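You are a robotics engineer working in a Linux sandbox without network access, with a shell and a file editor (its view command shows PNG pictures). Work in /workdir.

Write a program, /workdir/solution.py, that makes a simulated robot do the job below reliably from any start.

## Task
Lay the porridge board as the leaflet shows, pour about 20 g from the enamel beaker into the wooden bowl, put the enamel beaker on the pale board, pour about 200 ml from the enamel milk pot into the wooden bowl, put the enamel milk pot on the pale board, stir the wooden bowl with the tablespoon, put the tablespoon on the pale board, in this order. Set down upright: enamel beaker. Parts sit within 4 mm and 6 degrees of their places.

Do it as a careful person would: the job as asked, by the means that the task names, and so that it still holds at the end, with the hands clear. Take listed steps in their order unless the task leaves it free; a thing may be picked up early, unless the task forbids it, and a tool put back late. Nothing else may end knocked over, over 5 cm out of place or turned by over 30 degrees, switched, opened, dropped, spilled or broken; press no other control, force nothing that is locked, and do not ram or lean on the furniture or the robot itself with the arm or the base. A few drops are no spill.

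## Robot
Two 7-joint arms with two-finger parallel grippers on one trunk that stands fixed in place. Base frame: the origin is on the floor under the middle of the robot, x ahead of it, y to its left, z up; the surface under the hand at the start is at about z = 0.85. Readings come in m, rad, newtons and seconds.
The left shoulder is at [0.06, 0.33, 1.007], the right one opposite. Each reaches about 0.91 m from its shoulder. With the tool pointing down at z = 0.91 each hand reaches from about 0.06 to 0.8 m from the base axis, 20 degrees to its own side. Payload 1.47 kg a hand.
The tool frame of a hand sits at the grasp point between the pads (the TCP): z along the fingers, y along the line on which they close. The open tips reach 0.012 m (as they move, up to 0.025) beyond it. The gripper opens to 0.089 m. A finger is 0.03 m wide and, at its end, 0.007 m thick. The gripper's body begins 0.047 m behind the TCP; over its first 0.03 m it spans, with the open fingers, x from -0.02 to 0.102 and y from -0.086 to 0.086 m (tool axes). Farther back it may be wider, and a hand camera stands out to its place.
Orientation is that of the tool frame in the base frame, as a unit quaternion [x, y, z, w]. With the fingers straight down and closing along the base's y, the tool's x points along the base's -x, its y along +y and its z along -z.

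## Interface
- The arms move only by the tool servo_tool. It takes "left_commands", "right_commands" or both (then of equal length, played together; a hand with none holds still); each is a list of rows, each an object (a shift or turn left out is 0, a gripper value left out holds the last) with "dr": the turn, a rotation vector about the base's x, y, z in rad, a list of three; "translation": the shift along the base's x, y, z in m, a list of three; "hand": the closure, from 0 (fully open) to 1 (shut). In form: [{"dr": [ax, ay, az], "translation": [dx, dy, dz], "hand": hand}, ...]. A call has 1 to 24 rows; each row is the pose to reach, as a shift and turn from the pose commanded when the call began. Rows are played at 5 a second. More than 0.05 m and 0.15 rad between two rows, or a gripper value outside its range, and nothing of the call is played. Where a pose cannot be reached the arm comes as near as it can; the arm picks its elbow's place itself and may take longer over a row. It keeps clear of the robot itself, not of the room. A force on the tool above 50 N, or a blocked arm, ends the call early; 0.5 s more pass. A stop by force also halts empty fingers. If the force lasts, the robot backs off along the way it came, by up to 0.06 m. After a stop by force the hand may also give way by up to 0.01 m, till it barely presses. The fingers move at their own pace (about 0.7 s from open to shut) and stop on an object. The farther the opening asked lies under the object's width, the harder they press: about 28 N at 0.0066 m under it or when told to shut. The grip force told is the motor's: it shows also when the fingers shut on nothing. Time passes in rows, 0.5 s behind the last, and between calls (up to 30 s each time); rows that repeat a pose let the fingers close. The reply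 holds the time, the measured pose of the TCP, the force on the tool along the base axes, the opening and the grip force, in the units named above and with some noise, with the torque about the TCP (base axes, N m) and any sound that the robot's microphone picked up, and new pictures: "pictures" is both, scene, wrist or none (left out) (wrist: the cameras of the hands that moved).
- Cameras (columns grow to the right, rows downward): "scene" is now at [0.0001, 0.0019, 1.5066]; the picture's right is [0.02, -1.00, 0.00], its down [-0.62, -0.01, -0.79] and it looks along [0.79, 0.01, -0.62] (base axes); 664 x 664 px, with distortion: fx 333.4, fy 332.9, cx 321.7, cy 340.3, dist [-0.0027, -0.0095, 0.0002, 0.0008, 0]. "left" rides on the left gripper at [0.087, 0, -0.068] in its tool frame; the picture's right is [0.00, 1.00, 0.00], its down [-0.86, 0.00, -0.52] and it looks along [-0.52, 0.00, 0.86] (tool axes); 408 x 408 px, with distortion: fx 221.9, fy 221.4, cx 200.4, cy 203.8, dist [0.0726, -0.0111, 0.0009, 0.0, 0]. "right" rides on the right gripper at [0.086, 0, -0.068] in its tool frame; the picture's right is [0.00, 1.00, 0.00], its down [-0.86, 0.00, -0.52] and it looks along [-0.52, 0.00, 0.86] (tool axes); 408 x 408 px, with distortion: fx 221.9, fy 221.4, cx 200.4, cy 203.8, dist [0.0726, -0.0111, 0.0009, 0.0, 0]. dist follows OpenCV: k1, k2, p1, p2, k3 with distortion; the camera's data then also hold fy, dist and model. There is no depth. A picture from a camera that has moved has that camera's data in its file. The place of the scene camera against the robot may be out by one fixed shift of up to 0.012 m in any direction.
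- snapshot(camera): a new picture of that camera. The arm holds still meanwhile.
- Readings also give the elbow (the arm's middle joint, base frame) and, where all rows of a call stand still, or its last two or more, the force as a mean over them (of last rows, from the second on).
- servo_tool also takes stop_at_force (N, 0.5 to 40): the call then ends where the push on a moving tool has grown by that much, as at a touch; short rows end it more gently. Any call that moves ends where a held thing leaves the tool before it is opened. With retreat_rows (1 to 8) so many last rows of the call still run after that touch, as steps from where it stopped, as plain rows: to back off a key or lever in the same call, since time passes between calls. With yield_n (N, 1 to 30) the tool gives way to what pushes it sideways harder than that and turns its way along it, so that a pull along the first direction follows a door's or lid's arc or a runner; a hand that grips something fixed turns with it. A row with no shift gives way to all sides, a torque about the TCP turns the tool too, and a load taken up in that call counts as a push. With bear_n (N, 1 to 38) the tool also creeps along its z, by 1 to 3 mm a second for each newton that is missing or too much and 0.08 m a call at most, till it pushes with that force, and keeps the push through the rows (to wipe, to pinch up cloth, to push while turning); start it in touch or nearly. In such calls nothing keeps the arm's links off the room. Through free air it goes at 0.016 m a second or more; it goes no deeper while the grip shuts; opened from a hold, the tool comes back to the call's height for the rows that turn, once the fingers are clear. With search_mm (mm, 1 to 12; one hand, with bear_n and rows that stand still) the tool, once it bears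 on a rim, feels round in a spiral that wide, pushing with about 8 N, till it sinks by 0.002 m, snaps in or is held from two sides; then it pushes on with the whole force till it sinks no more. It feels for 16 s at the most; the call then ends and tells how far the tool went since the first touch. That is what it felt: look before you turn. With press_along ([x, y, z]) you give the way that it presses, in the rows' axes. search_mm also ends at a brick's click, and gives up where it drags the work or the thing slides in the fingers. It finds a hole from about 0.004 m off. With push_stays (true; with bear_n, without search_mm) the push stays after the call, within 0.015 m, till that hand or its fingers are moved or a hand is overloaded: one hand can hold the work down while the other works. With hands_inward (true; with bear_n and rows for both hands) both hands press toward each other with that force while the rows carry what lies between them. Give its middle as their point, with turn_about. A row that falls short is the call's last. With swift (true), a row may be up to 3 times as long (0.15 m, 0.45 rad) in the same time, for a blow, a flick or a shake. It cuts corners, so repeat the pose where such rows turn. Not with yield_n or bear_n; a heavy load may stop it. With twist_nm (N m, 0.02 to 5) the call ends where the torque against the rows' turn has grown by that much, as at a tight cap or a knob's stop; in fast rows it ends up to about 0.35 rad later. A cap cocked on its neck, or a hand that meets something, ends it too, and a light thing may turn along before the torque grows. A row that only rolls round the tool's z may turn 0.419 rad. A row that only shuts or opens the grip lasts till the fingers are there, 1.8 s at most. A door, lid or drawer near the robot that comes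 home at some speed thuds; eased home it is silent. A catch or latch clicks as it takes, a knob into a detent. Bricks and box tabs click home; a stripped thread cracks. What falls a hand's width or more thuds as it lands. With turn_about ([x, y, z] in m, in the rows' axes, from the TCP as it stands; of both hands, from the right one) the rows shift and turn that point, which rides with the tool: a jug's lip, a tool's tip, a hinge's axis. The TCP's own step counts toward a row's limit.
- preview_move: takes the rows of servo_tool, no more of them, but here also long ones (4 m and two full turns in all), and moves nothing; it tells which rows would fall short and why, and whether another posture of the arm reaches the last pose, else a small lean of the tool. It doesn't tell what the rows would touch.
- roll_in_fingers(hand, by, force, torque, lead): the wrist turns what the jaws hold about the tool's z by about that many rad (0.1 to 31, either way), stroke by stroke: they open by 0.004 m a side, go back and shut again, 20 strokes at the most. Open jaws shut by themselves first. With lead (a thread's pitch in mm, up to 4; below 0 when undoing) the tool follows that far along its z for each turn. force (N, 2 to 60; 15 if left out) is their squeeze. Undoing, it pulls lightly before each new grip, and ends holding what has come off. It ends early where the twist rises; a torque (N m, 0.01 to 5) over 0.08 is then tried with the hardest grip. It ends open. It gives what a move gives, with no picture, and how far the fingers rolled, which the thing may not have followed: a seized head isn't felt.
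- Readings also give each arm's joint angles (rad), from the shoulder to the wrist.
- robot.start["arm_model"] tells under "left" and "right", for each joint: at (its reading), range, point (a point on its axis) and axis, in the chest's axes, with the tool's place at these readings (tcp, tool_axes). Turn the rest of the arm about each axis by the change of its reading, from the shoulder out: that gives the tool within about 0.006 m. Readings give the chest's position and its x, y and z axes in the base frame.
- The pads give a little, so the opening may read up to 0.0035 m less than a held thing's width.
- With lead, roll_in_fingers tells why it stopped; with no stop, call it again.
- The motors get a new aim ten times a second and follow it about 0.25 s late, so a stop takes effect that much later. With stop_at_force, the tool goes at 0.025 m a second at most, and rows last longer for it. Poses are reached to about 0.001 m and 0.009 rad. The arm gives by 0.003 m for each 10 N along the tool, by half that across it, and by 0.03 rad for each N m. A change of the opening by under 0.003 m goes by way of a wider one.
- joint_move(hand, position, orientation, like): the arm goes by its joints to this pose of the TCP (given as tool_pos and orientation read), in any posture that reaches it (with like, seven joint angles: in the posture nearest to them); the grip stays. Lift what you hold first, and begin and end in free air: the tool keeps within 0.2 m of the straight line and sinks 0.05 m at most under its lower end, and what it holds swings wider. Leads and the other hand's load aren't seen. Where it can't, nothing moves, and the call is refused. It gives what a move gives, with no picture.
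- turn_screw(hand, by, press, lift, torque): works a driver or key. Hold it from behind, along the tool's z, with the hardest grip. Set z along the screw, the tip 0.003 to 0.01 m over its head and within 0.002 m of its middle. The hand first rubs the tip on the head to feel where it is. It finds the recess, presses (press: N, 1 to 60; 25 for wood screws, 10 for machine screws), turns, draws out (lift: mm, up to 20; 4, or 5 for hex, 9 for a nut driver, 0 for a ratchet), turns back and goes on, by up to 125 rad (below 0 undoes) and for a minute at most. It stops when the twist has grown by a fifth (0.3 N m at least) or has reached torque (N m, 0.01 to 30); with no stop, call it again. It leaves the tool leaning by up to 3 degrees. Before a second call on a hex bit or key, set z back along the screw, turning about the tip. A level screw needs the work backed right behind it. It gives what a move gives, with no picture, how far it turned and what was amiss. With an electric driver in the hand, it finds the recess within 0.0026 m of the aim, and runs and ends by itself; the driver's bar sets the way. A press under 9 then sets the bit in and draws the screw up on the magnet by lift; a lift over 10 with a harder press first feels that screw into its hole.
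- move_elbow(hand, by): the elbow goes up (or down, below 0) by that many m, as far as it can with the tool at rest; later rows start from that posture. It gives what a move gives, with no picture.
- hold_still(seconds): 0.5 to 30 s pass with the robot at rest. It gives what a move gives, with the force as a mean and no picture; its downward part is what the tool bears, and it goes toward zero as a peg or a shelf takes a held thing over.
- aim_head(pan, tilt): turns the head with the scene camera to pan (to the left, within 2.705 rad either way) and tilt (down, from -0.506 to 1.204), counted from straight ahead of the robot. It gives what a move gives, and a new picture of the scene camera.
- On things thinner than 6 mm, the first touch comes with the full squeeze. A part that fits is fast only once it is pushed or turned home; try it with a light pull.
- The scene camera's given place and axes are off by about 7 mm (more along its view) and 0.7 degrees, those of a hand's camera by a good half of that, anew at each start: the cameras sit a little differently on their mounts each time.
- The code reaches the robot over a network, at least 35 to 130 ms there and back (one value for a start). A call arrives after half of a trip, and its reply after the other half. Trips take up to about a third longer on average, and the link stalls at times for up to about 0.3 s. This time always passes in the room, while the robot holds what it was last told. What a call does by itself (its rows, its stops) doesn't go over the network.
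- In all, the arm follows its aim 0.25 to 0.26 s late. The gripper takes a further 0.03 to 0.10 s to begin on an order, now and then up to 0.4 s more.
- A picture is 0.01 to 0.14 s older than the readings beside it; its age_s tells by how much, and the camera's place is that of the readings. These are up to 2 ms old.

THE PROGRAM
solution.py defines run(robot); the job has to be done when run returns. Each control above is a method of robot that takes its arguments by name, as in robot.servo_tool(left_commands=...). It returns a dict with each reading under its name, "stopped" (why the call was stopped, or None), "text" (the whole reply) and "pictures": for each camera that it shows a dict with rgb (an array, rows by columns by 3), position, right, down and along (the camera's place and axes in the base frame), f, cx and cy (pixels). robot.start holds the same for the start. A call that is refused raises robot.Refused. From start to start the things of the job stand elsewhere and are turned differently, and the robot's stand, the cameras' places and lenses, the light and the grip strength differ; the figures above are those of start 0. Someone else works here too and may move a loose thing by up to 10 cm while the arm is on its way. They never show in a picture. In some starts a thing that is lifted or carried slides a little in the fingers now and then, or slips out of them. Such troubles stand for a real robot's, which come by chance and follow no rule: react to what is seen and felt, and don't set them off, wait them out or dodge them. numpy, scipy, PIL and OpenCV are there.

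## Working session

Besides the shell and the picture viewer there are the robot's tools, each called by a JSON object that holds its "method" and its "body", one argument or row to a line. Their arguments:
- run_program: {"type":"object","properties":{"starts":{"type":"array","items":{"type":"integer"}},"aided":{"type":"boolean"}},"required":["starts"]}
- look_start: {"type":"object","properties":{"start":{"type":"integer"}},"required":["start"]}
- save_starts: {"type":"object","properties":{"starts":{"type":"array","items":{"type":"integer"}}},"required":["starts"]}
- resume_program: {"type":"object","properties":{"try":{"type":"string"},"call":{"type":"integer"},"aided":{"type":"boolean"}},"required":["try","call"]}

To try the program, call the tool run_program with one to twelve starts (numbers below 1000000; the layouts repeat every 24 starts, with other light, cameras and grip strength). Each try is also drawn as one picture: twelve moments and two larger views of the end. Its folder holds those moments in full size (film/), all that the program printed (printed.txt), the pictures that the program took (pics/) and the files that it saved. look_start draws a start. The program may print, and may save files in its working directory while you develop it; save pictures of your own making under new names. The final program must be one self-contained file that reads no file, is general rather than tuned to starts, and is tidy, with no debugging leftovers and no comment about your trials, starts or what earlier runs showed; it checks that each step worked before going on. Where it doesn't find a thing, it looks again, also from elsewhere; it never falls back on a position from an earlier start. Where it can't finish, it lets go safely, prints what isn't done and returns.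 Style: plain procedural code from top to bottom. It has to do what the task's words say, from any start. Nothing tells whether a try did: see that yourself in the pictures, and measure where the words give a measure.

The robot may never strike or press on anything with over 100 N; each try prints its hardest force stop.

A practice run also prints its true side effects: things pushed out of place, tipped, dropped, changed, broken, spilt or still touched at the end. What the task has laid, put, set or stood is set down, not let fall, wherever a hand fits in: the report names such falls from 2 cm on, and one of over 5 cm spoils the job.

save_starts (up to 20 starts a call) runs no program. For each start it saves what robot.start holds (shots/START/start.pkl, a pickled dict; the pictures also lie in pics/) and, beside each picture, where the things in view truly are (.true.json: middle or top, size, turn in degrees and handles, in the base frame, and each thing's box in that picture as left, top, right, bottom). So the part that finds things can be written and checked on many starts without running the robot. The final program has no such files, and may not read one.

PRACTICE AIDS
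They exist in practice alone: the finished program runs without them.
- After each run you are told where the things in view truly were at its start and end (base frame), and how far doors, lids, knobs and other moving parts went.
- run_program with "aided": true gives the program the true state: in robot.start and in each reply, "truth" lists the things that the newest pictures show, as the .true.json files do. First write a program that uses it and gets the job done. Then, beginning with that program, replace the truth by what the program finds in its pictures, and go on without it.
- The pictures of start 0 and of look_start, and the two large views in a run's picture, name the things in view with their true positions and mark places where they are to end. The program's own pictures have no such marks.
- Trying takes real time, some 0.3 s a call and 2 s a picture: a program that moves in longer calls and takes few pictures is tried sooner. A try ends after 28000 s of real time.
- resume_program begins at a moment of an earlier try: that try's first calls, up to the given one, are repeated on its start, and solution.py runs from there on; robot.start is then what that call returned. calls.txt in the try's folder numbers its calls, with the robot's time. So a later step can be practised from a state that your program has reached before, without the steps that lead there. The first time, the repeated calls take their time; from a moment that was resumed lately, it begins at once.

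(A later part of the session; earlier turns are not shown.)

```bash
cd /workdir; cat dev/p5_find.py dev/p6_look.py
```

```text
# ---------------------------------------------------------------- finding things


def support(name, points):
    """Height of the surface on which the thing would stand at each of the points."""
    heights = np.full(len(points), TABLE)
    for slab in SLAB:
        if slab in things and name not in SLAB:
            local = moved(np.linalg.inv(things[slab]), points)[:, :2]
            heights[(np.abs(local) < np.array(SLAB[slab][:2]) / 2).all(1)] = TABLE + SLAB[slab][2]
            if slab == BOARD and name in RECESS:
                heights[np.linalg.norm(local - RECESS[name][:2], axis=1) < 0.008] = TABLE + RECESS[name][2]
    return heights


def stances(name):
    """The ways in which a thing may lie on a surface, with its middle over the origin."""
    if name in (BOARD, PALE, SPOON):
        return [turn(0, 0, yaw) for yaw in degrees(range(0, 180 if name == PALE else 360, 10))]
    lying = shift(0, 0, 0.024) @ turn(0, np.pi / 2, 0) @ shift(0, 0, -0.026)
    return [np.eye(4)] + [turn(0, 0, yaw) @ lying for yaw in degrees(range(0, 360, 30)) if name in JARS]


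def freedom(name):
    """How far a first guess at a resting thing's pose may be out, along and about its own axes."""
    if name in JARS:
        return 0.01, 0.01, 0.006, 0.15, 0.15, 1e-6
    return 0.02, 0.02, 1e-6, 1e-6, 1e-6, 1e-6 if name in WALL else 0.1


def hunt(name, picture, mask, area):
    """The few poses within an area (two corners) at which the picture looks most like the thing."""
    step = 0.012 if name in SLAB else 0.006 if name in (BOWL, POT) else 0.004
    (x0, y0), (x1, y1) = area
    grid = np.mgrid[x0:x1:step, y0:y1:step, 0:1].reshape(3, -1).T
    grid[:, 2] = support(name, grid)
    view, distance = lens(picture), np.linalg.norm(grid - eye(picture)[:3, 3], axis=1).min()
    centres = grid + middle(name, np.eye(4))
    spots, size = pixels(view, centres), mask.shape[0]
    hopeful = (centres @ view[2, :3] + view[2, 3] > 0.04) & (np.abs(spots - size / 2) < 0.55 * size).all(1)
    radius = WALL[name][-1][0] + 0.006 if name in WALL else 0.08 if name in SLAB else 0.015
    width = int(min(2 * radius * picture["matrix"][0, 0] / distance, 120)) + 1
    telling = picture["layers"][LAYERS.index("busy" if STREAKS[name] else PATCHES[name][0][0])]
    hopeful &= cv2.dilate(telling * mask, np.ones((width, width))).ravel()[gather(mask, spots)] > 120
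    for box in state["surroundings"]:
        hopeful &= gap_to_block(centres, *box) > 0.005
    grid = grid[hopeful]
    tiles = np.floor(grid[:, :2] / np.clip(0.17 * distance, 0.024, 0.12)) @ (1000, 1)
    found = []
    for tile in np.unique(tiles):
        places = grid[tiles == tile]
        centre = places.mean(0)
        for stance in stances(name):
            scores, shares = likeness(name, shift(centre) @ stance, picture, mask, places - centre)
            best = np.argmax(scores * (shares > 0.35))
            found.append((scores[best] * (shares[best] > 0.35), shift(places[best]) @ stance))
    poses = []
    for _, pose in sorted(found, key=lambda entry: -entry[0])[:60]:
        if all(apart(pose, kept) > 0.025 or np.linalg.norm(turn_between(pose, kept)) > 1 for kept in poses):
            poses.append(pose)
    return poses[:3]


def rating(name, pose, pictures, masks, slides=np.zeros((1, 3))):
    """Likeness over all pictures that show the place, for each slide."""
    total, weight = 0.0, 0.0
    for picture, mask in zip(pictures, masks):
        if (lens(picture) @ np.append(middle(name, pose), 1))[2] > 0.03:
            scores, shares = likeness(name, pose, picture, mask, slides)
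            total, weight = total + scores * shares ** 2, weight + shares ** 2
    return (total + 0.3 * 0.02) / (weight + 0.02) * np.ones(len(slides))


def polish(name, pose, pictures, masks, free):
    """The pose near this one that the pictures are most like, and how like it they are."""
    axes = [axis for axis in (3, 4, 5) if free[axis] > 0.05]
    slides = np.mgrid[-2:3, -2:3, 0:1].reshape(3, -1).T * (0.005 if name in SLAB else 0.003)
    for scale in (1.0, 0.6, 0.3):
        pivot = shift(middle(name, np.eye(4)))
        angles = np.eye(6)[axes] * scale * (0.22 if name in JARS else 0.07)
        tries = [pose] + [pose @ pivot @ nudge(change) @ np.linalg.inv(pivot) for change in np.r_[angles, -angles]]
        scores = np.array([rating(name, each, pictures, masks, slides * scale) for each in tries])
        which, slide = np.unravel_index(np.argmax(scores), scores.shape)
        pose = shift(slides[slide] * scale) @ tries[which]
    return pose, scores.max()


def with_handle(pose, pictures):
    """The pot's pose, turned to where its red handle shows."""
    handle = np.array([(0.07, 0, 0.087), (0.078, 0, 0.085), (0.085, 0, 0.079), (0.09, 0, 0.066), (0.085, 0, 0.05)])
    yaws = degrees(range(0, 360, 3))
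    points = moved(np.array([pose @ turn(0, 0, yaw) for yaw in yaws]), handle)
    votes = np.zeros(len(yaws))
    for picture in pictures:
        mask, view = open_view(picture, POT, pose), lens(picture)
        paint_out(mask, view, moved(pose, SHAPES[POT][0]))
        index = gather(mask, pixels(view, points))
        red = picture["layers"][LAYERS.index("red")].ravel()[index] / 255
        votes += np.where(mask.ravel()[index], red, 0.35).mean(1)
    votes = sum(np.roll(votes, k) * (3 - abs(k)) for k in range(-2, 3))
    return pose @ turn(0, 0, yaws[np.argmax(votes)])


def upright(name, pose):
    """The pose set straight on the surface under it."""
    centre = middle(name, pose)
    return standing(*centre[:2], support(name, centre[None])[0], yaw_of(pose))


def may_lean(name, pose):
    """Whether a jar is on an edge of one of the boards or of a recess."""
    centre = middle(name, pose)
    recesses = moved(things[BOARD], [RECESS[jar] for jar in JARS])
    return (np.ptp(support(name, centre + ring(0.03, 0, 12))) > 0
            or np.linalg.norm((recesses - centre)[:, :2], axis=1).min() < 0.05)


def sharpen(name, pose, pictures, masks):
    """A resting thing's pose fitted to the pictures' edges; a jar may also lie or lean."""
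    if name in JARS and tilt_of(pose) > 0.7:
        return fit({name: polish(name, pose, pictures, masks, freedom(name))[0]}, pictures, {name: freedom(name)})[0][name]
    level, free = pose, freedom(BOWL if name in JARS else name)
    for _ in range(2):
        level = polish(name, upright(name, level), pictures, masks, free)[0]
    poses, agreed = fit({name: level}, pictures, {name: free})
    level = poses[name]
    if name in JARS and may_lean(name, level):
        top = shift(WALL[name][-1][1] * UP)
        starts = [pose] + [shift(0.003 * UP) @ level @ top @ turn(lean) @ np.linalg.inv(top) for lean in ring(0.25, 0, 6)]
        poses, score = max((fit({name: start}, pictures, {name: freedom(name)}) for start in starts), key=lambda each: each[1])
        debug("   lean", round(np.degrees(tilt_of(poses[name])), 1), round(score, 2), round(agreed, 2))
        if tilt_of(poses[name]) > np.radians(7) and score > agreed + 0.1:
            return poses[name]
    return with_handle(level, pictures) if name == POT else level


def shows_wall(name, pose, pictures, masks):
    """Whether the pictures show the pot's red wall or a jar's label, which flat look-alikes on the table lack."""
    if name not in (POT, *JARS):
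        return True
    colour, _, points, facing = PATCHES[name][1]
    matches = []
    for picture, mask in zip(pictures, masks):
        view = lens(picture) @ pose
        index = gather(mask, pixels(view, points[faces(view, points, facing)]))
        matches += list(picture["layers"][LAYERS.index(colour)].ravel()[index[mask.ravel()[index] > 0]] / 255)
    debug("   wall", name, len(matches), np.round(np.mean(matches or [0]), 2)) if len(matches) < 5 or np.mean(matches) < 0.3 else None
    return len(matches) >= 3 and np.mean(matches) > 0.1


def find(name, pictures, area=None, guess=None, scouts=None, least=LIKE_ENOUGH):
    """Pose of a thing that the pictures show, at a guessed pose or anywhere in an area; else None.

    The area is searched in the scouts, or else in all of the pictures.
    """
    masks = [open_view(picture, name) for picture in pictures]
    guesses = [] if guess is None else [guess]
    for picture in (scouts or pictures) if area else ():
        mask = open_view(picture, name)
        guesses += [polish(name, pose, [picture], [mask], freedom(name))[0] for pose in hunt(name, picture, mask, area)]
    guesses.sort(key=lambda pose: -rating(name, pose, pictures, masks)[0])
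    best, best_score = None, least
    for pose in guesses[:3]:
        pose = sharpen(name, pose, pictures, masks)
        score = rating(name, pose, pictures, masks)[0]
        debug("   rated", name, round(score, 2), middle(name, pose), round(np.degrees(yaw_of(pose))), round(np.degrees(tilt_of(pose))))
        if score > best_score and shows_wall(name, pose, pictures, masks):
            best, best_score = pose, score
    return best


# ---------------------------------------------------------------- looking round


def bearing(hand, point):
    """Direction from the hand's shoulder to a point."""
    return np.arctan2(point[1] - 0.33 * SIDE[hand], point[0] - 0.06)


def around(point, reach):
    return np.asarray(point[:2]) - reach, np.asarray(point[:2]) + reach


def look(hand, point, distance=0.25, yaw=None, lean=30, name=None):
    """Picture of a point from the hand's camera, as nearly from the asked side as the arm can manage.

    With a name, views in which other things would hide that thing are avoided.
    """
    yaw = bearing(hand, point) if yaw is None else yaw
    ways, costs = [], []
    for aside in (0, 20, -20, 40, -40, 70, -70):
        for more in (0, 10, -10, 20, -20, 30):
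            pose = pointing(yaw + np.radians(aside), np.radians(lean + more))
            sight = pose[:3, :3] @ (-0.36, 0, 0.93)
            pose[:3, 3] = point - pose[:3, :3] @ CAMERA - distance * sight
            hidden = name and gap_to_tall(point - np.outer(np.arange(0.02, distance, 0.01), sight), name).min() < 0.01
            ways.append([pose])
            costs.append(abs(aside) / 30 + abs(more) / 20 + 2 * bool(hidden))
    for _ in range(2):
        best = choose(hand, ways, costs, OPEN, least=0.008)
        if best and move(hand, ways[best[0]], width=OPEN):
            return take_picture(hand)
        rest(hand)
    return None


def sweep(hand):
    """Points from whose views the hand's camera covers its half of the worktop."""
    return [np.array([x, y * SIDE[hand], TABLE]) for x, y in ((0.66, 0.11), (0.66, 0.34), (0.46, 0.34))]


def search(name, hand=None):
    """Find a thing with the hands' cameras, where it was last and then all over; return the picture of it."""
    last = middle(name, things[name]) if name in things else None
    views = [(each, point, 0.33, None) for each in HANDS for point in sweep(each) + [np.array([0.4, 0.1 * SIDE[each], TABLE])]]
    if last is not None:
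        hand = hand or ("left" if last[1] > -0.05 else "right")
        views.sort(key=lambda view: np.linalg.norm(view[1] - last))
        views = [(hand, last, 0.25, None), (hand, last, 0.33, bearing(hand, last) - 0.8 * SIDE[hand])] + views
    for hand, point, distance, yaw in views:
        rest(other(hand))
        picture = look(hand, point, distance, yaw, 52 if name in (POT, *JARS) else 30, name)
        if picture is None:
            continue
        pose = find(name, [picture], guess=things[name], least=SURE[name]) if name in things else None
        pose = find(name, [picture], around(point, 0.2)) if pose is None else pose
        if pose is not None:
            things[name] = pose
            return picture
    raise Trouble(f"the {name} is nowhere to be seen")


def locate(name, hand=None):
    """Find a thing and measure its pose from three sides; return the pictures."""
    for _ in range(3):
        pictures = [search(name, hand)]
        hand, point = pictures[0]["camera"], middle(name, things[name])
        for aside in (-0.7, 0.6):
            yaw = bearing(hand, point) + aside * SIDE[hand]
            pictures.append(look(hand, point, 0.22 if name in JARS else 0.25, yaw, 62 if name in (POT, *JARS) else 45, name))
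        pictures = [picture for picture in pictures if picture]
        pose = find(name, pictures, guess=things[name])
        if pose is not None:
            things[name] = pose
            if not missing(name, pictures[-1], 0.55):
                break
    debug("located", name, versus(name))
    return pictures


def find_boards():
    """Find both boards with the head's camera, turning the head if need be."""
    for pan, tilt in ((0.0, 0.8), (0.3, 0.6), (-0.3, 0.6), (0.0, 1.0)):
        call("aim_head", pan=pan, tilt=tilt)
        overview = take_picture("scene")
        poses = {name: find(name, [overview], WORKTOP) for name in SLAB}
        if all(pose is not None for pose in poses.values()):
            things.update(poses)
            return overview
    raise Trouble("the two boards are not to be seen")


def survey():
    """Learn how the cameras sit on their mounts, from many views of the boards, and where everything is."""
    for _ in range(3):
        for hand in HANDS:
            rest(hand)
        things.clear()
        state["surroundings"] = []
        overview = find_boards()
        note_surroundings()
        pictures = []
        for hand in HANDS:
            for yaw, lean, distance in ((-1.8, 40, 0.27), (-0.9, 25, 0.3), (0.0, 45, 0.33)):
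                pictures.append(look(hand, things[BOARD][:3, 3], distance, yaw * SIDE[hand], lean))
            pictures += [look(hand, point, 0.3) for point in sweep(hand)]
            rest(hand)
        pictures = [picture for picture in pictures if picture]
        if calibrate(overview, pictures):
            break
    else:
        raise Trouble("the cameras do not agree on where the boards are")
    note_surroundings()
    for name in NAMES[2:]:
        pose = find(name, [overview] + pictures, WORKTOP, scouts=[overview], least=SURE[name])
        pose = find(name, pictures, WORKTOP) if pose is None else pose
        if pose is not None:
            things[name] = pose
    calibrate(overview, pictures)
    for name in NAMES:
        if name not in things:
            search(name)


def calibrate(overview, pictures):
    """Place the boards by the hands' pictures and fit the cameras' mounts to them; tell whether all pictures agree."""
    seen = things[BOARD][:3, 3]
    for name in SLAB:
        masks = [open_view(picture, name) for picture in pictures]
        for step in (0.008, 0.004):
            slides = np.mgrid[-8:9, -8:9, 0:1].reshape(3, -1).T * step
            things[name] = shift(slides[np.argmax(rating(name, things[name], pictures, masks, slides))]) @ things[name]
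        things[name] = polish(name, things[name], pictures, masks, freedom(name))[0]
    state["errors"]["scene"][:3] += (things[BOARD][:3, 3] - seen) @ overview["pose"][:3, :3]
    boards, agreed = fit({name: things[name] for name in SLAB}, [overview] + pictures, {name: freedom(name) for name in SLAB},
                         (0.016, 0.012, 0.008, 0.006, 0.004, 0.003, 0.003), (*HANDS, "scene"))
    things.update(boards)
    debug("calibrated", round(agreed, 2), *[np.round(1000 * v) for v in state["errors"].values()])
    return agreed > 0.74 and not any(missing(BOARD, picture, 0.7) for picture in [overview] + pictures)


def missing(name, picture, least=0.45):
    """Whether the picture has a free view of the thing's place and does not show the thing there."""
    if (lens(picture) @ np.append(middle(name, things[name]), 1))[2] < 0.03:
        return False
    score, share = likeness(name, things[name], picture, open_view(picture, name, things[name]))
    debug("   there?", name, picture["camera"], "%.2f %.2f" % (score[0], share[0])) if score[0] < least + 0.15 and share[0] > 0.5 else None
    return share[0] > (0.4 if name in SLAB else 0.6) and score[0] < least * (0.5 + 0.5 * share[0])


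def keep_track():
    """Check in the head's picture that everything is where it was; follow what has been moved, and name it."""
    overview, before = take_picture("scene"), dict(things)
    for name in NAMES:
        if name != state["held"] and missing(name, overview, LIKE_STILL[name]):
            pose = find(name, [overview], around(middle(name, things[name]), 0.13), least=SURE[name])
            debug("moved:", name, None if pose is None else middle(name, pose), versus(name))
            if pose is not None and apart(pose, things[name]) > 0.006:
                things[name] = pose
            if state["held"] is None:
                rest(locate(name)[0]["camera"])
    return [name for name in NAMES if apart(before[name], things[name]) > 0.006]
```

```bash
cd /workdir; cat dev/p7_handle.py
```

```text
# ---------------------------------------------------------------- taking and setting down

# Opening on the way in and out, and the narrowest and widest opening of a proper hold.
FINGERS = {
    BOWL: (0.035, 0.003, 0.012), POT: (0.035, 0.003, 0.014), BEAKER: (0.085, 0.046, 0.058),
    RASPBERRY: (0.066, 0.041, 0.053), HAZELNUT: (0.066, 0.041, 0.053), SPOON: (0.04, 0.005, 0.019),
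}
# How far the full pot sags in the fingers.
SAG = np.radians(5.5)
# Heights at which a thing's lowest point clears the boards, the bowl and the pot.
LEVELS = (0.888, 0.938, 0.975)


def grasps(name):
    """Tool poses in the thing's frame at which it can be held, each with a cost."""
    found = []
    if name == SPOON:
        for yaw, lean, cost in ((0, 30, 0), (0, 15, 0.3), (0, 42, 0.3), (0, 0, 0.8), (180, 0, 1), (180, 20, 1.5)):
            lean = np.radians(lean)
            tip = shift(-0.045, 0, 0.002 + 0.015 * np.sin(lean)) @ pointing(np.radians(yaw), lean)
            found.append((tip @ shift(0, 0, -tip_reach(0.013)), cost))
        return found
    for yaw in degrees(range(0, 360, 15)):
        if name in JARS:
            leans = (52, 64, 76) if tilt_of(things[name]) > 0.7 else (0, 20, 38, 52)
            found += [(shift(0, 0, 0.036) @ pointing(yaw, np.radians(lean)) @ shift(0, 0, -0.008), abs(lean - 20) / 60)
                      for lean in leans]
        if name == BEAKER:
            found += [(shift(0, 0, 0.062) @ pointing(yaw, np.radians(lean)) @ shift(0, 0, -0.006), abs(lean - 68) / 25)
                      for lean in (56, 66, 74)]
        for side in (np.pi / 2, -np.pi / 2):
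            if name == BOWL:
                rim = turn(0, 0, yaw) @ shift(0.0715, 0, 0.049) @ turn(0, np.radians(17.5), 0)
                found += [(rim @ pointing(side, lean) @ shift(0, 0, -0.01), 2 * lean) for lean in degrees(0, 20)]
            if name == POT and abs(np.cos(yaw)) < 0.75:
                rim = turn(0, 0, yaw) @ shift(0.0515, 0, 0.084)
                found += [(rim @ pointing(side, lean) @ shift(0, 0, -0.008), 1.5 * lean + abs(np.cos(yaw)) / 2)
                          for lean in degrees(0, 20)]
    return found


def away(poses):
    """The two tool poses by which the open fingers leave each of the poses, or come to it in reverse."""
    near = poses @ shift(0, 0, -0.035)
    slope = np.hypot(poses[..., 0, 2], poses[..., 1, 2])
    near[..., 2, 3] += 0.05 * np.maximum(slope - 0.5, 0)
    return np.stack([near, shift(0, 0, 0.03) @ near @ shift(0, 0, -0.01)], -3)


def raised(name, poses, level):
    """The thing's poses lifted, if need be, until its lowest point is at the level."""
    poses = np.array(poses)
    poses[..., 2, 3] += np.maximum(level - moved(poses, skin(name))[..., 2].min(-1), 0)
    return poses


def carrying(name, start, goals, levels):
    """Ways (as poses of the thing) from a start up to a level, across, and down to each goal; and their costs."""
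    poses, costs = goals
    ways = [np.stack([np.broadcast_to(raised(name, start, level), poses.shape), raised(name, poses, level), poses], 1)
            for level in levels]
    swing = np.linalg.norm(turn_between(start, poses), axis=1)
    return np.concatenate(ways), np.concatenate([costs + 0.25 * swing + 4 * (level - levels[0]) for level in levels])


def turned(places, costs, step=30):
    """Goals that are each of the places turned all round, with the places' costs."""
    yaws = np.array([turn(0, 0, yaw) for yaw in degrees(range(0, 360, step))])
    return (np.array(places)[:, None] @ yaws).reshape(-1, 4, 4), np.repeat(costs, len(yaws))


def plan_grasp(hand, name, routes):
    """The best grasp after which the arm can follow one of routes(grip): its tool pose and cost, or None."""
    width, heads = FINGERS[name][0], []
    for grasp, cost in grasps(name):
        pose = things[name] @ grasp
        head = np.r_[away(pose)[::-1], [pose, shift(0.02 * UP) @ pose]]
        room = clearance(head[None], width, name, None, np.zeros(4, bool)).min()
        failures = sum(misfit(pose, failed) < 0.045 for failed in state["failed"])
        if room > 0.003 and stretch(hand, head).max() < 0.64:
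            heads.append((head, np.linalg.inv(grasp), cost + 30 * max(0.02 - room, 0) + 2 * failures))
    ways, costs, grips = [], [], []
    for head, grip, cost in heads:
        poses, route_costs = routes(grip)
        ways.append(np.concatenate([np.broadcast_to(head, (len(poses), 4, 4, 4)), poses @ np.linalg.inv(grip)], 1))
        costs.append(cost + route_costs + 0.15 * np.linalg.norm(turn_between(pointing(bearing(hand, head[0, :3, 3])), head[0])))
        grips.append(np.broadcast_to(grip, (len(poses), 4, 4)))
    if not ways:
        return None
    ways, costs, grips = map(np.concatenate, (ways, costs, grips))
    best = choose(hand, ways, costs, width, name, grips, range(3, ways.shape[1]))
    return best and (ways[best[0], 2], best[1])


def holding():
    return state["held"] is not None and FINGERS[state["held"]][1] < read(state["hand"], "width") < FINGERS[state["held"]][2]


def note_looks():
    """Remember the edges in a band round the outline of the thing that has just been gripped."""
    hand, name = state["hand"], state["held"]
    picture, pose = take_picture(hand), tool(hand) @ state["grip"]
    view, mask = lens(picture) @ pose, open_view(picture, name, pose)
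    points, normals, _ = contours(view, name)
    seen = points @ view[:, :3].T + view[:, 3]
    seen = (seen + np.pad(normals, ((0, 0), (0, 1))) * seen[:, 2:] * np.linspace(-6, 6, 7)[:, None, None]).reshape(-1, 3)
    points = np.linalg.solve(view[:, :3], (seen - view[:, 3]).T).T
    points = points[mask.ravel()[gather(mask, pixels(view, points))] > 0]
    state["looks"] = points, grain_at(picture, pixels(view, points[None]))[0]


def held_fit(picture):
    """How the held thing sits in the fingers: as it did, unless the picture clearly shows that it has slid."""
    pose, (points, grain) = tool(state["hand"]), state["looks"]
    pads = shift(0, 0, 0.02 if state["held"] == SPOON else 0.008)
    angles, drops = np.mgrid[-24:25:1.5, 0:0.0201:0.00125].reshape(2, -1)
    grips = np.array([shift(drop * pose[2, :3] * (-1, 0, -1)) @ pads @ turn(0, np.radians(angle), 0) @ np.linalg.inv(pads)
                      for angle, drop in zip(angles, drops)]) @ state["grip"]
    now = grain_at(picture, pixels(lens(picture) @ pose, moved(grips, points)))
    scores = (now * grain).sum((1, 2)) / np.sqrt((now * now).sum((1, 2)) * (grain * grain).sum() + 1e-9)
    scores -= 0.002 * np.abs(angles) + 2 * drops
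    best, still = np.argmax(scores), scores[(np.abs(angles) < 2) & (drops < 0.002)].max()
    debug("hold", state["held"], "best %.1f %.4f %.2f still %.2f" % (angles[best], drops[best], scores[best], still))
    return grips[best] if scores[best] > max(still + (0.15 if state["held"] == POT else 0.07), 0.4) else state["grip"]


def check_hold():
    """Look at the held thing and note how it sits in the fingers; return the picture."""
    hand, name = state["hand"], state["held"]
    if not holding():
        raise Slipped(f"the {name} is not in the fingers")
    picture = take_picture(hand)
    state["grip"] = held_fit(picture)
    things[name] = tool(hand) @ state["grip"]
    debug("   width %.4f" % read(hand, "width"), versus(name))
    return picture


def carry(poses, step=0.03, swing=0.12):
    """Lead the held thing through the poses; where it cannot go on, bring it back the way it came."""
    hand, name = state["hand"], state["held"]
    way = np.array([tool(hand), *(np.asarray(poses) @ np.linalg.inv(state["grip"]))])
    arrived = move(hand, way[1:], step, swing)
    if not arrived and holding():
        way = np.r_[way[:1], between(way[None], step, swing)[0][0]]
        move(hand, way[np.argmin(misfit(way, tool(hand)))::-1])
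    things[name] = tool(hand) @ state["grip"]
    if not arrived:
        raise Slipped(f"the {name} could not be carried all the way")


def release():
    """Open the fingers and take the hand clear."""
    hand, name = state["hand"], state["held"]
    things[name] = tool(hand) @ state["grip"]
    set_fingers(hand, FINGERS[name][0])
    state["held"] = None
    way = away(tool(hand))
    move(hand, [*way, shift(0.03 * UP) @ way[1]], 0.02)


def still_there(name, picture):
    """Whether a picture from close by shows the thing just where it is thought to be."""
    masks = [open_view(picture, name)]
    here = rating(name, things[name], [picture], masks)[0]
    best = polish(name, things[name], [picture], masks, freedom(BOWL))[1]
    debug("   still there?", name, "%.2f %.2f" % (here, best), versus(name))
    return here > 0.5 and best < here + 0.08


def grasp(hand, name, pose, certain):
    """Close the fingers at the pose and lift, unless a last look casts doubt on the thing's place.

    Tell whether the thing is now held.
    """
    place = things[name]
    near, far = away(pose)
    arrived = move(hand, [far], width=FINGERS[name][0])
    if arrived and not (certain or still_there(name, take_picture(hand))):
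        return False
    state.update(hand=hand, held=name, grip=np.linalg.inv(pose) @ place)
    if arrived and move(hand, [near], 0.02) and move(hand, [near]) and move(hand, [pose], 0.006, stop_at_force=5):
        set_fingers(hand, 0)
    if not holding():
        release()
        things[name] = place
        state["failed"].append(pose)
        return False
    debug("grasped", name, read(hand, "width"), (tool(hand) - pose)[:3, 3], versus(name))
    note_looks()
    carry([shift(0.015 * UP) @ place], 0.01)
    if name == POT:
        tangent = np.cross(state["grip"][:3, 2], (0, np.sign(state["grip"][1, 3]), 0))
        state["grip"] = turn(SAG * tangent) @ state["grip"]
    check_hold()
    if name == POT:
        note_looks()
    return True


def fetch(hand, name, routes):
    """Measure a thing's place and grasp it so that one of routes(grip) can follow; tell whether it is held."""
    doubted = None
    for _ in range(3):
        seen_by = locate(name, hand)[0]["camera"]
        plan = seen_by == hand and plan_grasp(hand, name, routes)
        if not plan:
            rest(seen_by)
            plan = plan_grasp(hand, name, routes)
        if not plan:
            return False
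        if grasp(hand, name, plan[0], doubted is not None and apart(doubted, things[name]) < 0.003):
            return True
        doubted = things[name]
    return False


def take(name, routes, hands=HANDS):
    """Take a thing so that one of routes(grip) can follow; if need be, first stand it up or bring it nearer."""
    for _ in range(8):
        for hand in HANDS:
            rest(hand)
        keep_track()
        ways, goals = routes, None
        plans = {hand: plan_grasp(hand, name, routes) for hand in hands if tilt_of(things[name]) < 0.7}
        if not any(plans.values()):
            goals = handy_goals(name, routes, hands)
            ways = lambda grip: carrying(name, things[name], goals, LEVELS[2:])
            plans = {hand: plan_grasp(hand, name, ways) for hand in HANDS}
        if not any(plans.values()):
            locate(name)
        elif fetch(min(HANDS, key=lambda hand: plans[hand][1] if plans.get(hand) else np.inf), name, ways):
            if goals is None and tilt_of(things[name]) < 0.7:
                return
            if not (goals and set_down(lambda: goals)):
                set_aside()
    raise Trouble(f"the {name} could not be taken")


def free_goals(name):
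    """Free places on the table in front, where both hands reach well."""
    places, costs = [], []
    for x in (0.3, 0.36, 0.42):
        for y in np.arange(-0.25, 0.4, 0.07):
            points = np.r_[ring(0.1 if name in (SPOON, BOWL, POT) else 0.05, 0, 16), [(0, 0, 0)]] + (x, y, TABLE + 0.01)
            if gap_to_tall(points, name).min() > 0.02 and gap_to_flat(points).min() > 0.009:
                places.append(shift(x, y, TABLE))
                costs.append(8 * np.hypot(x - 0.38, y - 0.15))
    poses, costs = turned(np.reshape(places, (-1, 4, 4))[np.argsort(costs)[:6]], np.sort(costs)[:6])
    if name == SPOON:
        costs = costs + 2 * (1 - poses[:, :2, 0] @ (0.8, -0.6))
    return poses, costs


def handy_goals(name, routes, hands):
    """Free places in front from which, turned as it would be there, one of the hands could use the thing."""
    poses, costs = free_goals(name)
    place, good = things[name], []
    for index in np.argsort(costs)[:30 if name in (POT, SPOON) else 0]:
        things[name] = poses[index]
        if len(good) < 8 and any(plan_grasp(hand, name, routes) for hand in hands):
            good.append(index)
    things[name] = place
    return (poses[good], costs[good]) if good else (poses, costs)


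def set_aside():
    """Set the held thing down on a free place in front."""
    name = state["held"]
    if not set_down(lambda: free_goals(name)):
        raise Trouble(f"there is no room to set the {name} down")


def set_down(goals):
    """Carry the held thing to one of goals(), set it down there and let go; tell whether one was in reach."""
    hand, name = state["hand"], state["held"]
    keep_track()
    for _ in range(4):
        poses, costs = carrying(name, things[name], goals(), LEVELS)
        ways = poses @ np.linalg.inv(state["grip"])
        ways = np.concatenate([ways, away(ways[:, -1])], 1)
        best = choose(hand, ways, costs, FINGERS[name][0], name, state["grip"], range(3), travel=[1], least=0.002)
        if not best:
            return False
        *way, goal = poses[best[0]]
        grip = state["grip"]
        carry(way)
        picture = check_hold()
        if keep_track() or state["grip"] is not grip:
            continue
        if goal[2, 3] > TABLE and name in RECESS:
            carry([shift(0.02 * UP) @ goal])
            board = things[BOARD]
            things[BOARD] = fit({BOARD: board}, [picture, check_hold()], {BOARD: (0.001, 0.001, 1e-6, 1e-6, 1e-6, 0.005)})[0][BOARD]
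            goal = things[BOARD] @ np.linalg.inv(board) @ goal
        lower(goal)
        release()
        return True
    return False


def lower(goal):
    """Bring the held thing down on the goal until it bears on something."""
    hand, name = state["hand"], state["held"]
    above = shift((0.014 if name in JARS else 0.012) * UP) @ goal
    carry([above], 0.012, 0.06)
    carry([above], 0.012, 0.06)
    move(hand, [shift(-0.035 * UP) @ tool(hand)], 0.0025, stop_at_force=4)
    height = (tool(hand) @ state["grip"])[2, 3] - goal[2, 3]
    debug("lowered", name, "%.4f" % height, (tool(hand) @ state["grip"] - goal)[:2, 3], state["reading"]["stopped"] is not None)
    if name in JARS and height > 0.005 and goal[2, 3] > TABLE:
        call("servo_tool", **{f"{hand}_commands": [{}] * 5}, bear_n=8, search_mm=4, press_along=(-UP).tolist())
        debug("felt", state["reading"]["text"][:400], (tool(hand) @ state["grip"] - goal)[:3, 3])
```

```bash
cd /workdir; cat dev/p8_steps.py dev/dbg.py dev/x_milk.py dev/x_dump.py
```

```text
# ---------------------------------------------------------------- putting things in their places


def pale_goals(name):
    """Places on the pale board, cheapest where they leave most room for the other tools."""
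    board = things[PALE] @ turn(0, 0, 0 if things[PALE][0, 1] > 0 else np.pi) @ shift(0, 0, SLAB[PALE][2])
    best = {BEAKER: (0.0, 0.04), POT: (0.1, 0.005), SPOON: (0.05, -0.04)}[name]
    spots = np.array([(x, y) for x in np.arange(-0.13, 0.135, 0.01) for y in np.arange(-0.055, 0.06, 0.01)])
    costs = (10 if name == SPOON else 60) * np.linalg.norm(np.c_[np.abs(spots[:, 0]), spots[:, 1]] - best, axis=1)
    costs += 2.0 * (spots[:, 0] < 0) * (name == POT)
    poses, costs = turned([board @ shift(*spot, 0) for spot in spots], costs, 15 if name == SPOON else 30)
    points = moved(poses, skin(name))
    foot = points[:, skin(name)[:, 2] < 0.01]
    edge = (np.array(SLAB[PALE][:2]) / 2 - np.abs(moved(np.linalg.inv(board), foot)[..., :2])).min((1, 2))
    room = gap_to_tall(points, name).min(1)
    costs = costs + 60 * np.maximum(0.014 - edge, 0) + 60 * np.maximum(0.025 - room, 0)
    order = np.flatnonzero((edge > 0.002) & (room > 0.006))
    order = order[np.argsort(costs[order])]
    order = np.r_[order[:60], order[60:600:7], order[600::37]]
    return poses[order], costs[order]


def goals_of(name):
    """The poses in which a thing may end, and their costs."""
    if name in RECESS:
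        return turned([things[BOARD] @ shift(RECESS[name])], [0.0], 15 if name in JARS else 30)
    return pale_goals(name)


def in_place(name):
    """Whether a thing, as last seen, stands level in its recess or on the pale board."""
    local = np.linalg.inv(things[BOARD if name in RECESS else PALE]) @ things[name]
    if name in RECESS:
        top = moved(local, [WALL[name][-1][1] * UP])[0]
        return np.linalg.norm(top[:2] - RECESS[name][:2]) < 0.003 and tilt_of(local) < 0.1
    return (np.abs(local[:2, 3]) < np.array(SLAB[PALE][:2]) / 2 - 0.015).all() and tilt_of(local) < 0.1


def inspect(name, hand=None):
    """Look whether a thing is in its place."""
    if name in RECESS:
        things.update(fit({BOARD: things[BOARD]}, locate(name, hand), {BOARD: freedom(BOARD)})[0])
    else:
        search(name, hand)
    debug("in place?", name, in_place(name), (np.linalg.inv(things[BOARD if name in RECESS else PALE]) @ things[name])[:3, 3], versus(name), versus(BOARD))
    return in_place(name)


def put(name):
    """Set a thing, held or not, in its place, until a look shows that it is there."""
    for _ in range(6):
        try:
            if state["held"] is None:
                take(name, lambda grip: carrying(name, things[name], goals_of(name), LEVELS[2:]))
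            if not set_down(lambda: goals_of(name)):
                set_aside()
            elif inspect(name, state["hand"]):
                state["placed"][name] = True
                return
        except Slipped as trouble:
            recover(trouble)
    raise Trouble(f"the {name} would not come to its place")


def tidy():
    """Put back whatever has left the place where it was put."""
    for hand in HANDS:
        rest(hand)
    keep_track()
    for name in list(state["placed"]):
        if not in_place(name) and not inspect(name):
            put(name)


def recover(trouble):
    """Get the hand free after a slip or a blocked move, setting down whatever it still holds."""
    debug("recover", trouble)
    hand, name = state["hand"], state["held"]
    if name is None:
        return
    try:
        if holding() and name in LIP_PATH and tilt_of(things[name]) > 0.6:
            tip(0)
        if holding() and name == SPOON and tilt_of(things[name]) > 0.6:
            carry([raised(name, things[name], LEVELS[1])])
        check_hold()
        set_aside()
    except Trouble:
        if holding():
            move(hand, [shift(-0.3 * UP) @ tool(hand)], 0.004, stop_at_force=4)
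        if holding() and not state["reading"]["stopped"]:
            raise Trouble(f"the {name} can be set down nowhere and stays in the hand")
        release()
        things[name] = upright(name, things[name])
        rest(locate(name, hand)[0]["camera"])


# ---------------------------------------------------------------- work at the bowl

FLAKE_GRAMS = 20.0
MILK_GRAMS = 203.0
# For each tilt of a vessel (degrees), how far its lip is beyond the bowl's middle and above the bowl's foot.
LIP_PATH = {
    BEAKER: ((0, -0.01, 0.17), (60, -0.005, 0.122), (90, 0.004, 0.086), (120, 0.006, 0.086)),
    POT: ((0, -0.03, 0.175), (45, 0.02, 0.145), (70, 0.032, 0.11), (88, 0.037, 0.085)),
}
# Grams that the pot weighs after it has run off at a tilt, and those tilts.
POT_KEEPS = ((270, 294, 332, 430), (86, 82, 77, 60))
# Tilts at which nothing comes out.
HELD_BACK = {BEAKER: 88.0, POT: 45.0}
# Variance (square grams) of a weighing that lasts one second.
WEIGHING_NOISE = 255.0
# Area of the bowl's floor (square millimetres) whose looks change when a gram of flakes lands.
FLAKE_AREA = 850.0


def pouring(name, grip, headings, tilts):
    """Poses (headings x tilts) of a vessel that tips into the bowl toward each heading."""
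    tool_axes = np.linalg.inv(grip)
    toward = -tool_axes[:2, 3] if name == POT else tool_axes[:2, 2]
    lip = turn(0, 0, np.arctan2(toward[1], toward[0])) @ shift(WALL[name][-1][0], 0, WALL[name][-1][1])
    angles, aheads, heights = np.transpose(LIP_PATH[name])
    tipped = [shift(np.interp(tilt, angles, aheads), 0, np.interp(tilt, angles, heights)) @ turn(0, np.radians(tilt), 0)
              for tilt in tilts]
    poses = tipped @ np.linalg.inv(lip)
    poses[:, 2, 3] += np.maximum(0.107 - moved(poses @ tool_axes, [CAMERA])[:, 0, 2], 0)
    return np.array([standing(*things[BOWL][:3, 3], heading) for heading in headings])[:, None] @ poses


def stirring(headings, slopes):
    """Poses of the spoon above the bowl and with its tip near the bowl's floor, for each slope and heading."""
    poses = np.array([standing(*things[BOWL][:3, 3], heading) @ shift(0.004, 0, 0.0135) @ turn(0, slope, 0) @ shift(-0.099, 0, -0.014)
                      for slope in slopes for heading in headings])
    return np.stack([shift(0.075 * UP) @ poses, poses, *(shift(step) @ poses for step in ring(0.024, 0, 4))], 1)


def use_routes(name, grip):
    """Ways of a tool from where it is to its work at the bowl, and their costs."""
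    headings = degrees(range(0, 360, 15))
    if name == SPOON:
        work, costs = stirring(headings, degrees(70, 62, 52)), np.repeat((0, 0.2, 0.6), len(headings))
    else:
        work, costs = pouring(name, grip, headings, [point[0] for point in LIP_PATH[name]]), 0
    start = raised(name, things[name], LEVELS[2])
    over = raised(name, work[:, 0], LEVELS[2])
    costs = costs + 0.25 * np.linalg.norm(turn_between(start, over), axis=1)
    return np.concatenate([np.broadcast_to(start, (len(work), 1, 4, 4)), over[:, None], work], 1), costs


def bring_to_bowl(name):
    """Take a tool and hold it over the bowl; return the poses that are planned for its work."""
    take(name, lambda grip: use_routes(name, grip), ["left"])
    keep_track()
    for _ in range(4):
        hand, grip = state["hand"], state["grip"]
        poses, costs = use_routes(name, grip)
        best = choose(hand, poses @ np.linalg.inv(grip), costs, float(read(hand, "width")), name, grip,
                      range(poses.shape[1]), least=0.002)
        if not best or not in_place(BOWL):
            break
        carry(poses[best[0], :3], 0.025, 0.1)
        check_hold()
        if not keep_track() and state["grip"] is grip:
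            state["heading"] = np.arctan2(*poses[best[0], -1, 1::-1, 2])
            return poses[best[0], 2:]
    raise Slipped(f"the {name} cannot be used as it is held")


def use(name):
    """Do a tool's work at the bowl, taking the tool afresh if it slips."""
    for _ in range(4):
        tidy()
        try:
            poses = bring_to_bowl(name)
            if name == SPOON:
                stir(*poses[:2])
            else:
                pour_flakes() if name == BEAKER else pour_milk()
            return
        except Slipped as trouble:
            recover(trouble)
    raise Trouble(f"the {name} could not be used")


def tip(tilt, shakes=0):
    """Tip the held vessel over the bowl from its present tilt to this one (degrees), then shake it lengthwise."""
    name = state["held"]
    now = np.degrees(tilt_of(things[name]))
    poses = pouring(name, state["grip"], [state["heading"]], np.linspace(now, tilt, 2 + int(abs(tilt - now) / 6.5))[1:])[0]
    strokes = [poses[-1] @ shift(0, 0, stroke) for stroke in [-0.016, 0.016] * shakes + [0, 0] * bool(shakes)]
    carry([*poses, *strokes], 0.04)
    if not holding():
        raise Slipped(f"the {name} is not in the fingers")


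def floor_pattern():
    """The fine pattern of the bowl's floor from above, a pixel to the millimetre, and where it is in view."""
    picture = take_picture(state["hand"])
    grid = np.dstack([*np.mgrid[-50:51, -50:51] / 1000, np.full((101, 101), 0.012)])
    spots = np.float32(pixels(lens(picture) @ things[BOWL], grid))
    shown = np.float32(cv2.remap(picture["inside"], spots, None, cv2.INTER_NEAREST))
    logs = np.log(np.maximum(cv2.remap(picture["rgb"], spots, None, cv2.INTER_LINEAR), 0) + 8) * shown[..., None]
    level = cv2.GaussianBlur(logs, (0, 0), 6) / (cv2.GaussianBlur(shown, (0, 0), 6)[..., None] + 1e-6)
    return logs - level, (cv2.erode(shown, np.ones((3, 3))) > 0) & (np.linalg.norm(grid[..., :2], axis=2) < 0.047)


def landed(before, after):
    """Roughly how many grams of flakes have landed between two patterns of the bowl's floor."""
    near, shown = np.ones((3, 3)), before[1] & after[1]
    change = np.maximum(after[0] - cv2.dilate(before[0], near), cv2.erode(before[0], near) - after[0]).max(2)
    share = cv2.morphologyEx(np.uint8((change > 0.08) & shown), cv2.MORPH_OPEN, np.ones((2, 2))).sum() / (shown.sum() + 100)
    return -np.log(1 - share) * np.pi * 47 ** 2 / FLAKE_AREA


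def pour_flakes():
    """Shake the flakes out in small lots.

    The camera tells roughly how much each lot was, and long weighings at the wrist correct the sum: a Kalman filter
    keeps the beaker's first weight, the grams poured and the true grams for each gram seen.
    """
    hand, tilt = state["hand"], 99.0
    tip(HELD_BACK[BEAKER])
    if "flakes" in state:
        state["flakes"][1][1, 1] += 4
    else:
        state["flakes"] = np.array([weigh(hand, 720), 0.0, 1.0]), np.diag([WEIGHING_NOISE / 720, 0.0, 0.03])
        debug("beaker weighs", state["flakes"][0][0])
    values, spread = state["flakes"]
    pattern = floor_pattern()
    for _ in range(300):
        lack = FLAKE_GRAMS - values[1]
        if np.sqrt(spread[1, 1]) > max(0.95, lack / 2.5):
            scale = np.array([1.0, -1.0, 0.0])
            gain = spread @ scale / (scale @ spread @ scale + WEIGHING_NOISE / 30)
            grams = weigh(hand, 30)
            values += gain * (grams - scale @ values)
            spread -= np.outer(gain, scale @ spread)
            debug("   weighed %.1f" % grams, values, np.sqrt(np.diag(spread)))
        elif lack < 0.5 or tilt > 135:
            break
        else:
            tip(tilt, 2)
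            tip(HELD_BACK[BEAKER])
            before, pattern = pattern, floor_pattern()
            seen = landed(before, pattern)
            step = np.array([[1, 0, 0], [0, 1, seen], [0, 0, 1]])
            values[:] = step @ values
            spread[:] = step @ spread @ step.T + np.diag([0, 0.002 + 0.05 * seen + 0.05 * seen ** 2, 0.0005 * seen])
            wanted = np.clip(lack / 5, 0.3, 1.2)
            debug("   lot at %.1f seen %.2f" % (tilt, seen), values, np.sqrt(np.diag(spread)))
            tilt += 0.6 * (seen < 0.4 * wanted) - 0.7 * (seen > 1.3 * wanted)
    debug("flakes poured", values, np.sqrt(np.diag(spread)))
    tip(0)
    if abs(values[1] - FLAKE_GRAMS) > 4:
        raise Trouble(f"{values[1]:.0f} g came out of the {BEAKER}")
    check_hold()


def pour_milk():
    """Pour nearly all that is asked in one go, then top up, weighing the pot in between."""
    hand = state["hand"]
    tip(HELD_BACK[POT])
    if "full pot" not in state:
        state["full pot"] = weigh(hand, 90)
    full = state["full pot"]
    tilt = np.interp(full - MILK_GRAMS, *POT_KEEPS)
    for _ in range(10):
        tip(tilt)
        call("hold_still", seconds=1.0)
        tip(HELD_BACK[POT])
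        lack = MILK_GRAMS - (full - weigh(hand, 45))
        debug("milk at %.1f full %.1f lack %.1f" % (tilt, full, lack))
        if lack < 7:
            break
        tilt += min(lack / 7, 8)
    tip(0)
    if abs(lack) > 25:
        raise Trouble(f"{MILK_GRAMS - lack:.0f} g came out of the {POT}")
    check_hold()


def stir(above, low):
    """Dip the spoon to just over the bowl's floor, lead it round and round, and let it drip off."""
    hand, height = state["hand"], 0.0
    carry([shift(0.025 * UP) @ low], 0.015)
    if not move(hand, [low @ np.linalg.inv(state["grip"])], 0.004, stop_at_force=2.5):
        height = (tool(hand) @ state["grip"])[2, 3] - low[2, 3] + 0.005
    debug("dipped", height, versus(SPOON))
    circle = [shift(step) @ low for step in ring(0.024, height, 12)]
    for _ in range(4):
        carry(circle * 2)
        check_hold()
    carry([shift(height * UP) @ low, above], 0.012)
    call("hold_still", seconds=4)
    check_hold()


# ---------------------------------------------------------------- the job

STEPS = [(f"lay the {name} on the {BOARD}", put, name) for name in RECESS] + [
    (f"pour 20 g from the {BEAKER}", use, BEAKER), (f"put the {BEAKER} on the {PALE}", put, BEAKER),
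    (f"pour 200 ml from the {POT}", use, POT), (f"put the {POT} on the {PALE}", put, POT),
    (f"stir the {BOWL}", use, SPOON), (f"put the {SPOON} on the {PALE}", put, SPOON)]


def run(robot):
    state.update(robot=robot, reading=robot.start, arms=robot.start["arm_model"], chest=shift(robot.start["chest position"]),
                 errors={camera: np.zeros(6) for camera in (*HANDS, "scene")}, hand="left", held=None, placed={}, heading=0.0,
                 surroundings=[], failed=[])
    open_steps = [text for text, _, _ in STEPS] + ["check that everything is still in its place"]
    try:
        survey()
        debug_all()
        for _, step, name in STEPS:
            debug("STEP", open_steps[0])
            step(name)
            open_steps.pop(0)
        inspect(BOWL)
        tidy()
        open_steps.pop(0)
    except (Trouble, robot.Refused) as trouble:
        print(f"Stopped: {trouble}.")
        try:
            recover(trouble)
        except (Trouble, robot.Refused) as further:
            print(f"While letting go: {further}.")
    for hand in HANDS:
        if state["held"] is None or hand != state["hand"]:
            rest(hand)
    for text in open_steps:
        print(f"Not done: {text}.")
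import pickle, time, sys, copy, traceback
np.set_printoptions(precision=4, suppress=True, linewidth=170)
PICS = []; T0 = time.time(); CALLS = [0]; TAG = [""]; SAVES = {}; LOG = []; TRUTH = {}
def debug(*a):
    if a and a[0] == "STEP": TAG[0] = a[1]; checkpoint()
    print("[%d %.0f|%.0f]" % (CALLS[0], state["reading"].get("time", 0), time.time() - T0), *a)
def checkpoint():
    SAVES[CALLS[0]] = copy.deepcopy(({k: v for k, v in state.items() if k not in ("robot", "reading")}, dict(things)))
def true_pose(t):
    n = t["name"]; yaw = np.radians(t["yaw"])
    if n == PALE: return standing(*t.get("top", t.get("centre"))[:2], TABLE, yaw)
    c = np.array(t["centre"]); T = standing(c[0], c[1], c[2] - t["size"][2] / 2, yaw)
    return T @ shift(-0.02, 0, 0) if n == POT else T
_call = call
def call(control, **arguments):
    CALLS[0] += 1
    r = _call(control, **arguments)
    LOG.append((CALLS[0], control, {k: v for k, v in r.items() if k not in ("pictures", "text", "truth", "arm_model")}))
    if r.get("stopped"): debug("   stopped:", control, r["stopped"])
    return r
def take_picture(camera):
    CALLS[0] += 1
    r = state["robot"].snapshot(camera=camera)
    if not PICS: print(list(r.keys()))
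    raw = r["pictures"][camera]
    p = dict(raw); p.update(cam=camera, tag="%d %s" % (CALLS[0], sys._getframe(1).f_code.co_name), call=CALLS[0], truth=r.get("truth"), tool={h: tool(h) for h in HANDS},
        width={h: float(read(h, "width")) for h in HANDS}, joints={h: read(h, "joint angles") for h in HANDS}, time=state["reading"]["time"],
        things=dict(things), errors=dict(state["errors"]), held=state["held"], hand=state["hand"], grip=state.get("grip"), surroundings=state["surroundings"])
    p["rgb"] = cv2.imencode(".png", raw["rgb"])[1]
    PICS.append(p); checkpoint()
    for t in p["truth"] or ():
        if t["name"] in NAMES and "centre" in t: TRUTH[t["name"]] = t
    debug("   picture", len(PICS) - 1, camera, p["tag"])
    return develop(raw, camera)
def versus(name, pose=None):
    if name not in TRUTH: return ""
    t = TRUTH[name]; pose = things[name] if pose is None else pose
    c = moved(pose, [{POT: (0.02, 0, 0.05), SPOON: (0, 0, 0.0095), BOARD: (0, 0, 0.008), PALE: (0, 0, 0.0055)}.get(name, (0, 0, t["size"][2] / 2))])[0]
    return "| err mm %s yaw %.0f/%.0f tilt %.1f/%.0f" % (np.round(1000 * (c - t["centre"]), 1), np.degrees(yaw_of(pose)), t["yaw"], np.degrees(tilt_of(pose)), t["tilt"])
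def debug_all():
    for n in things: debug("   ", n, things[n][:3, 3], versus(n))
def debug_hold(name, pose, old, fitted, score, picture):
    was = pose @ old
    debug("hold", name, "score %.2f" % score, "width %.4f" % read(state["hand"], "width"), "moved mm", np.round(1000 * (middle(name, fitted) - middle(name, was)), 1),
          "deg", np.round(np.degrees(turn_between(was, fitted)), 1), versus(name, fitted))
def setup(robot):
    arms = robot.start.get("arm_model") or pickle.load(open("/workdir/shots/0/start.pkl", "rb"))["arm_model"]
    state.update(robot=robot, reading=robot.start, arms=arms, chest=shift(robot.start["chest position"]))
def restore(robot, run, number):
    saves = pickle.load(open(f"/workdir/runs/{run}/saves.pkl", "rb"))
    s, t = saves[max(k for k in saves if k <= number)]
    state.update(s); things.clear(); things.update(t); state.update(robot=robot, reading=robot.start); CALLS[0] = number
def dump():
    pickle.dump((LOG, PICS), open("log.pkl", "wb")); pickle.dump(SAVES, open("saves.pkl", "wb"))
SIGNS = []
def debug_signs(signs): SIGNS[:] = signs
_run = run
def main(robot): _run(robot)
def run(robot):
    try: main(robot)
    except Exception: traceback.print_exc(file=sys.stdout)
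    finally: dump(); print("wall", time.time() - T0, "cpu", time.process_time())

def debug_fit(*a): pass
def side_pour():
    hand = state["hand"]
    tip(45)
    full = weigh(hand, 20)
    point = things[BOWL][:3, 3] + 0.07 * UP
    b = bearing("right", point)
    yaw = min((state["heading"] + k * np.pi / 2 for k in (-3, -1, 1, 3)), key=lambda y: abs(y - b))
    debug("heading", np.degrees(state["heading"]), np.degrees(yaw))
    cams = ["right"] if look("right", point, 0.3, yaw, 85) else ["scene"]
    def snap():
        for c in cams:
            r = state["robot"].snapshot(camera=c); raw = r["pictures"][c]; CALLS[0] += 1
            p = dict(PICS[-1]); p.update(raw); p.update(cam=c, rgb=cv2.imencode(".png", raw["rgb"])[1], tag="%d snap%.0f" % (CALLS[0], np.degrees(tilt_of(things[POT]))), things=dict(things), truth=r.get("truth")); PICS.append(p)
    for tilt in MODE:
        tip(tilt); snap()
    for _ in range(3):
        call("hold_still", seconds=0.5); snap()
    tip(45); snap()
    debug("poured", full - weigh(hand, 20))
    tip(0); snap()
    rest("right")
def main(robot):
    global MODE, pour_milk
    x = round(robot.start["left_tool_pos"][0], 3)
    modes = {0.305: (58, 63, 68, 75, 83), 0.345: (70, 83), 0.35: (83,), 0.266: (58, 63, 68, 75, 83)}
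    key = min(modes, key=lambda k: abs(k - x))
    if abs(key - x) < 0.0015:
        MODE, pour_milk = modes[key], side_pour
        STEPS[:] = [STEPS[0], STEPS[5], STEPS[6]]
    else:
        STEPS[:] = STEPS[:3]
    p = robot.preview_move(left_commands=[{"translation": [0, 0, 0.01]}]); p.pop("truth", 0); print(p)
    p = robot.preview_move(left_commands=[{"dr": [0, 0, a]} for a in (1, 2, 3, -3.1, -2.9)]); p.pop("truth", 0); print(p)
    _run(robot)
    look("left", things[BOWL][:3, 3], 0.3)
def main(robot):
    _run(robot)
    debug("STEP", "dump")
    if state["held"] or "flakes" not in state: return
    take_picture("scene")
    state["placed"] = {}
    take(BEAKER, lambda grip: use_routes(BEAKER, grip), ["left"])
    hand, grip = state["hand"], state["grip"]
    for x, y in ((0.42, 0.33), (0.4, -0.12), (0.33, 0.2)):
        things[BOWL] = standing(x, y, 0.9)
        poses, costs = use_routes(BEAKER, grip)
        best = choose(hand, poses @ np.linalg.inv(grip), costs, 0.054, BEAKER, grip, range(poses.shape[1]), least=0.002)
        if best: break
    carry(poses[best[0], :3], 0.025, 0.1)
    state["heading"] = np.arctan2(*poses[best[0], -1, 1::-1, 2])
    try: tip(128, 4)
    except Slipped: debug("could not tip fully", np.degrees(tilt_of(things[BEAKER])))
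    call("hold_still", seconds=2); take_picture(hand)
```

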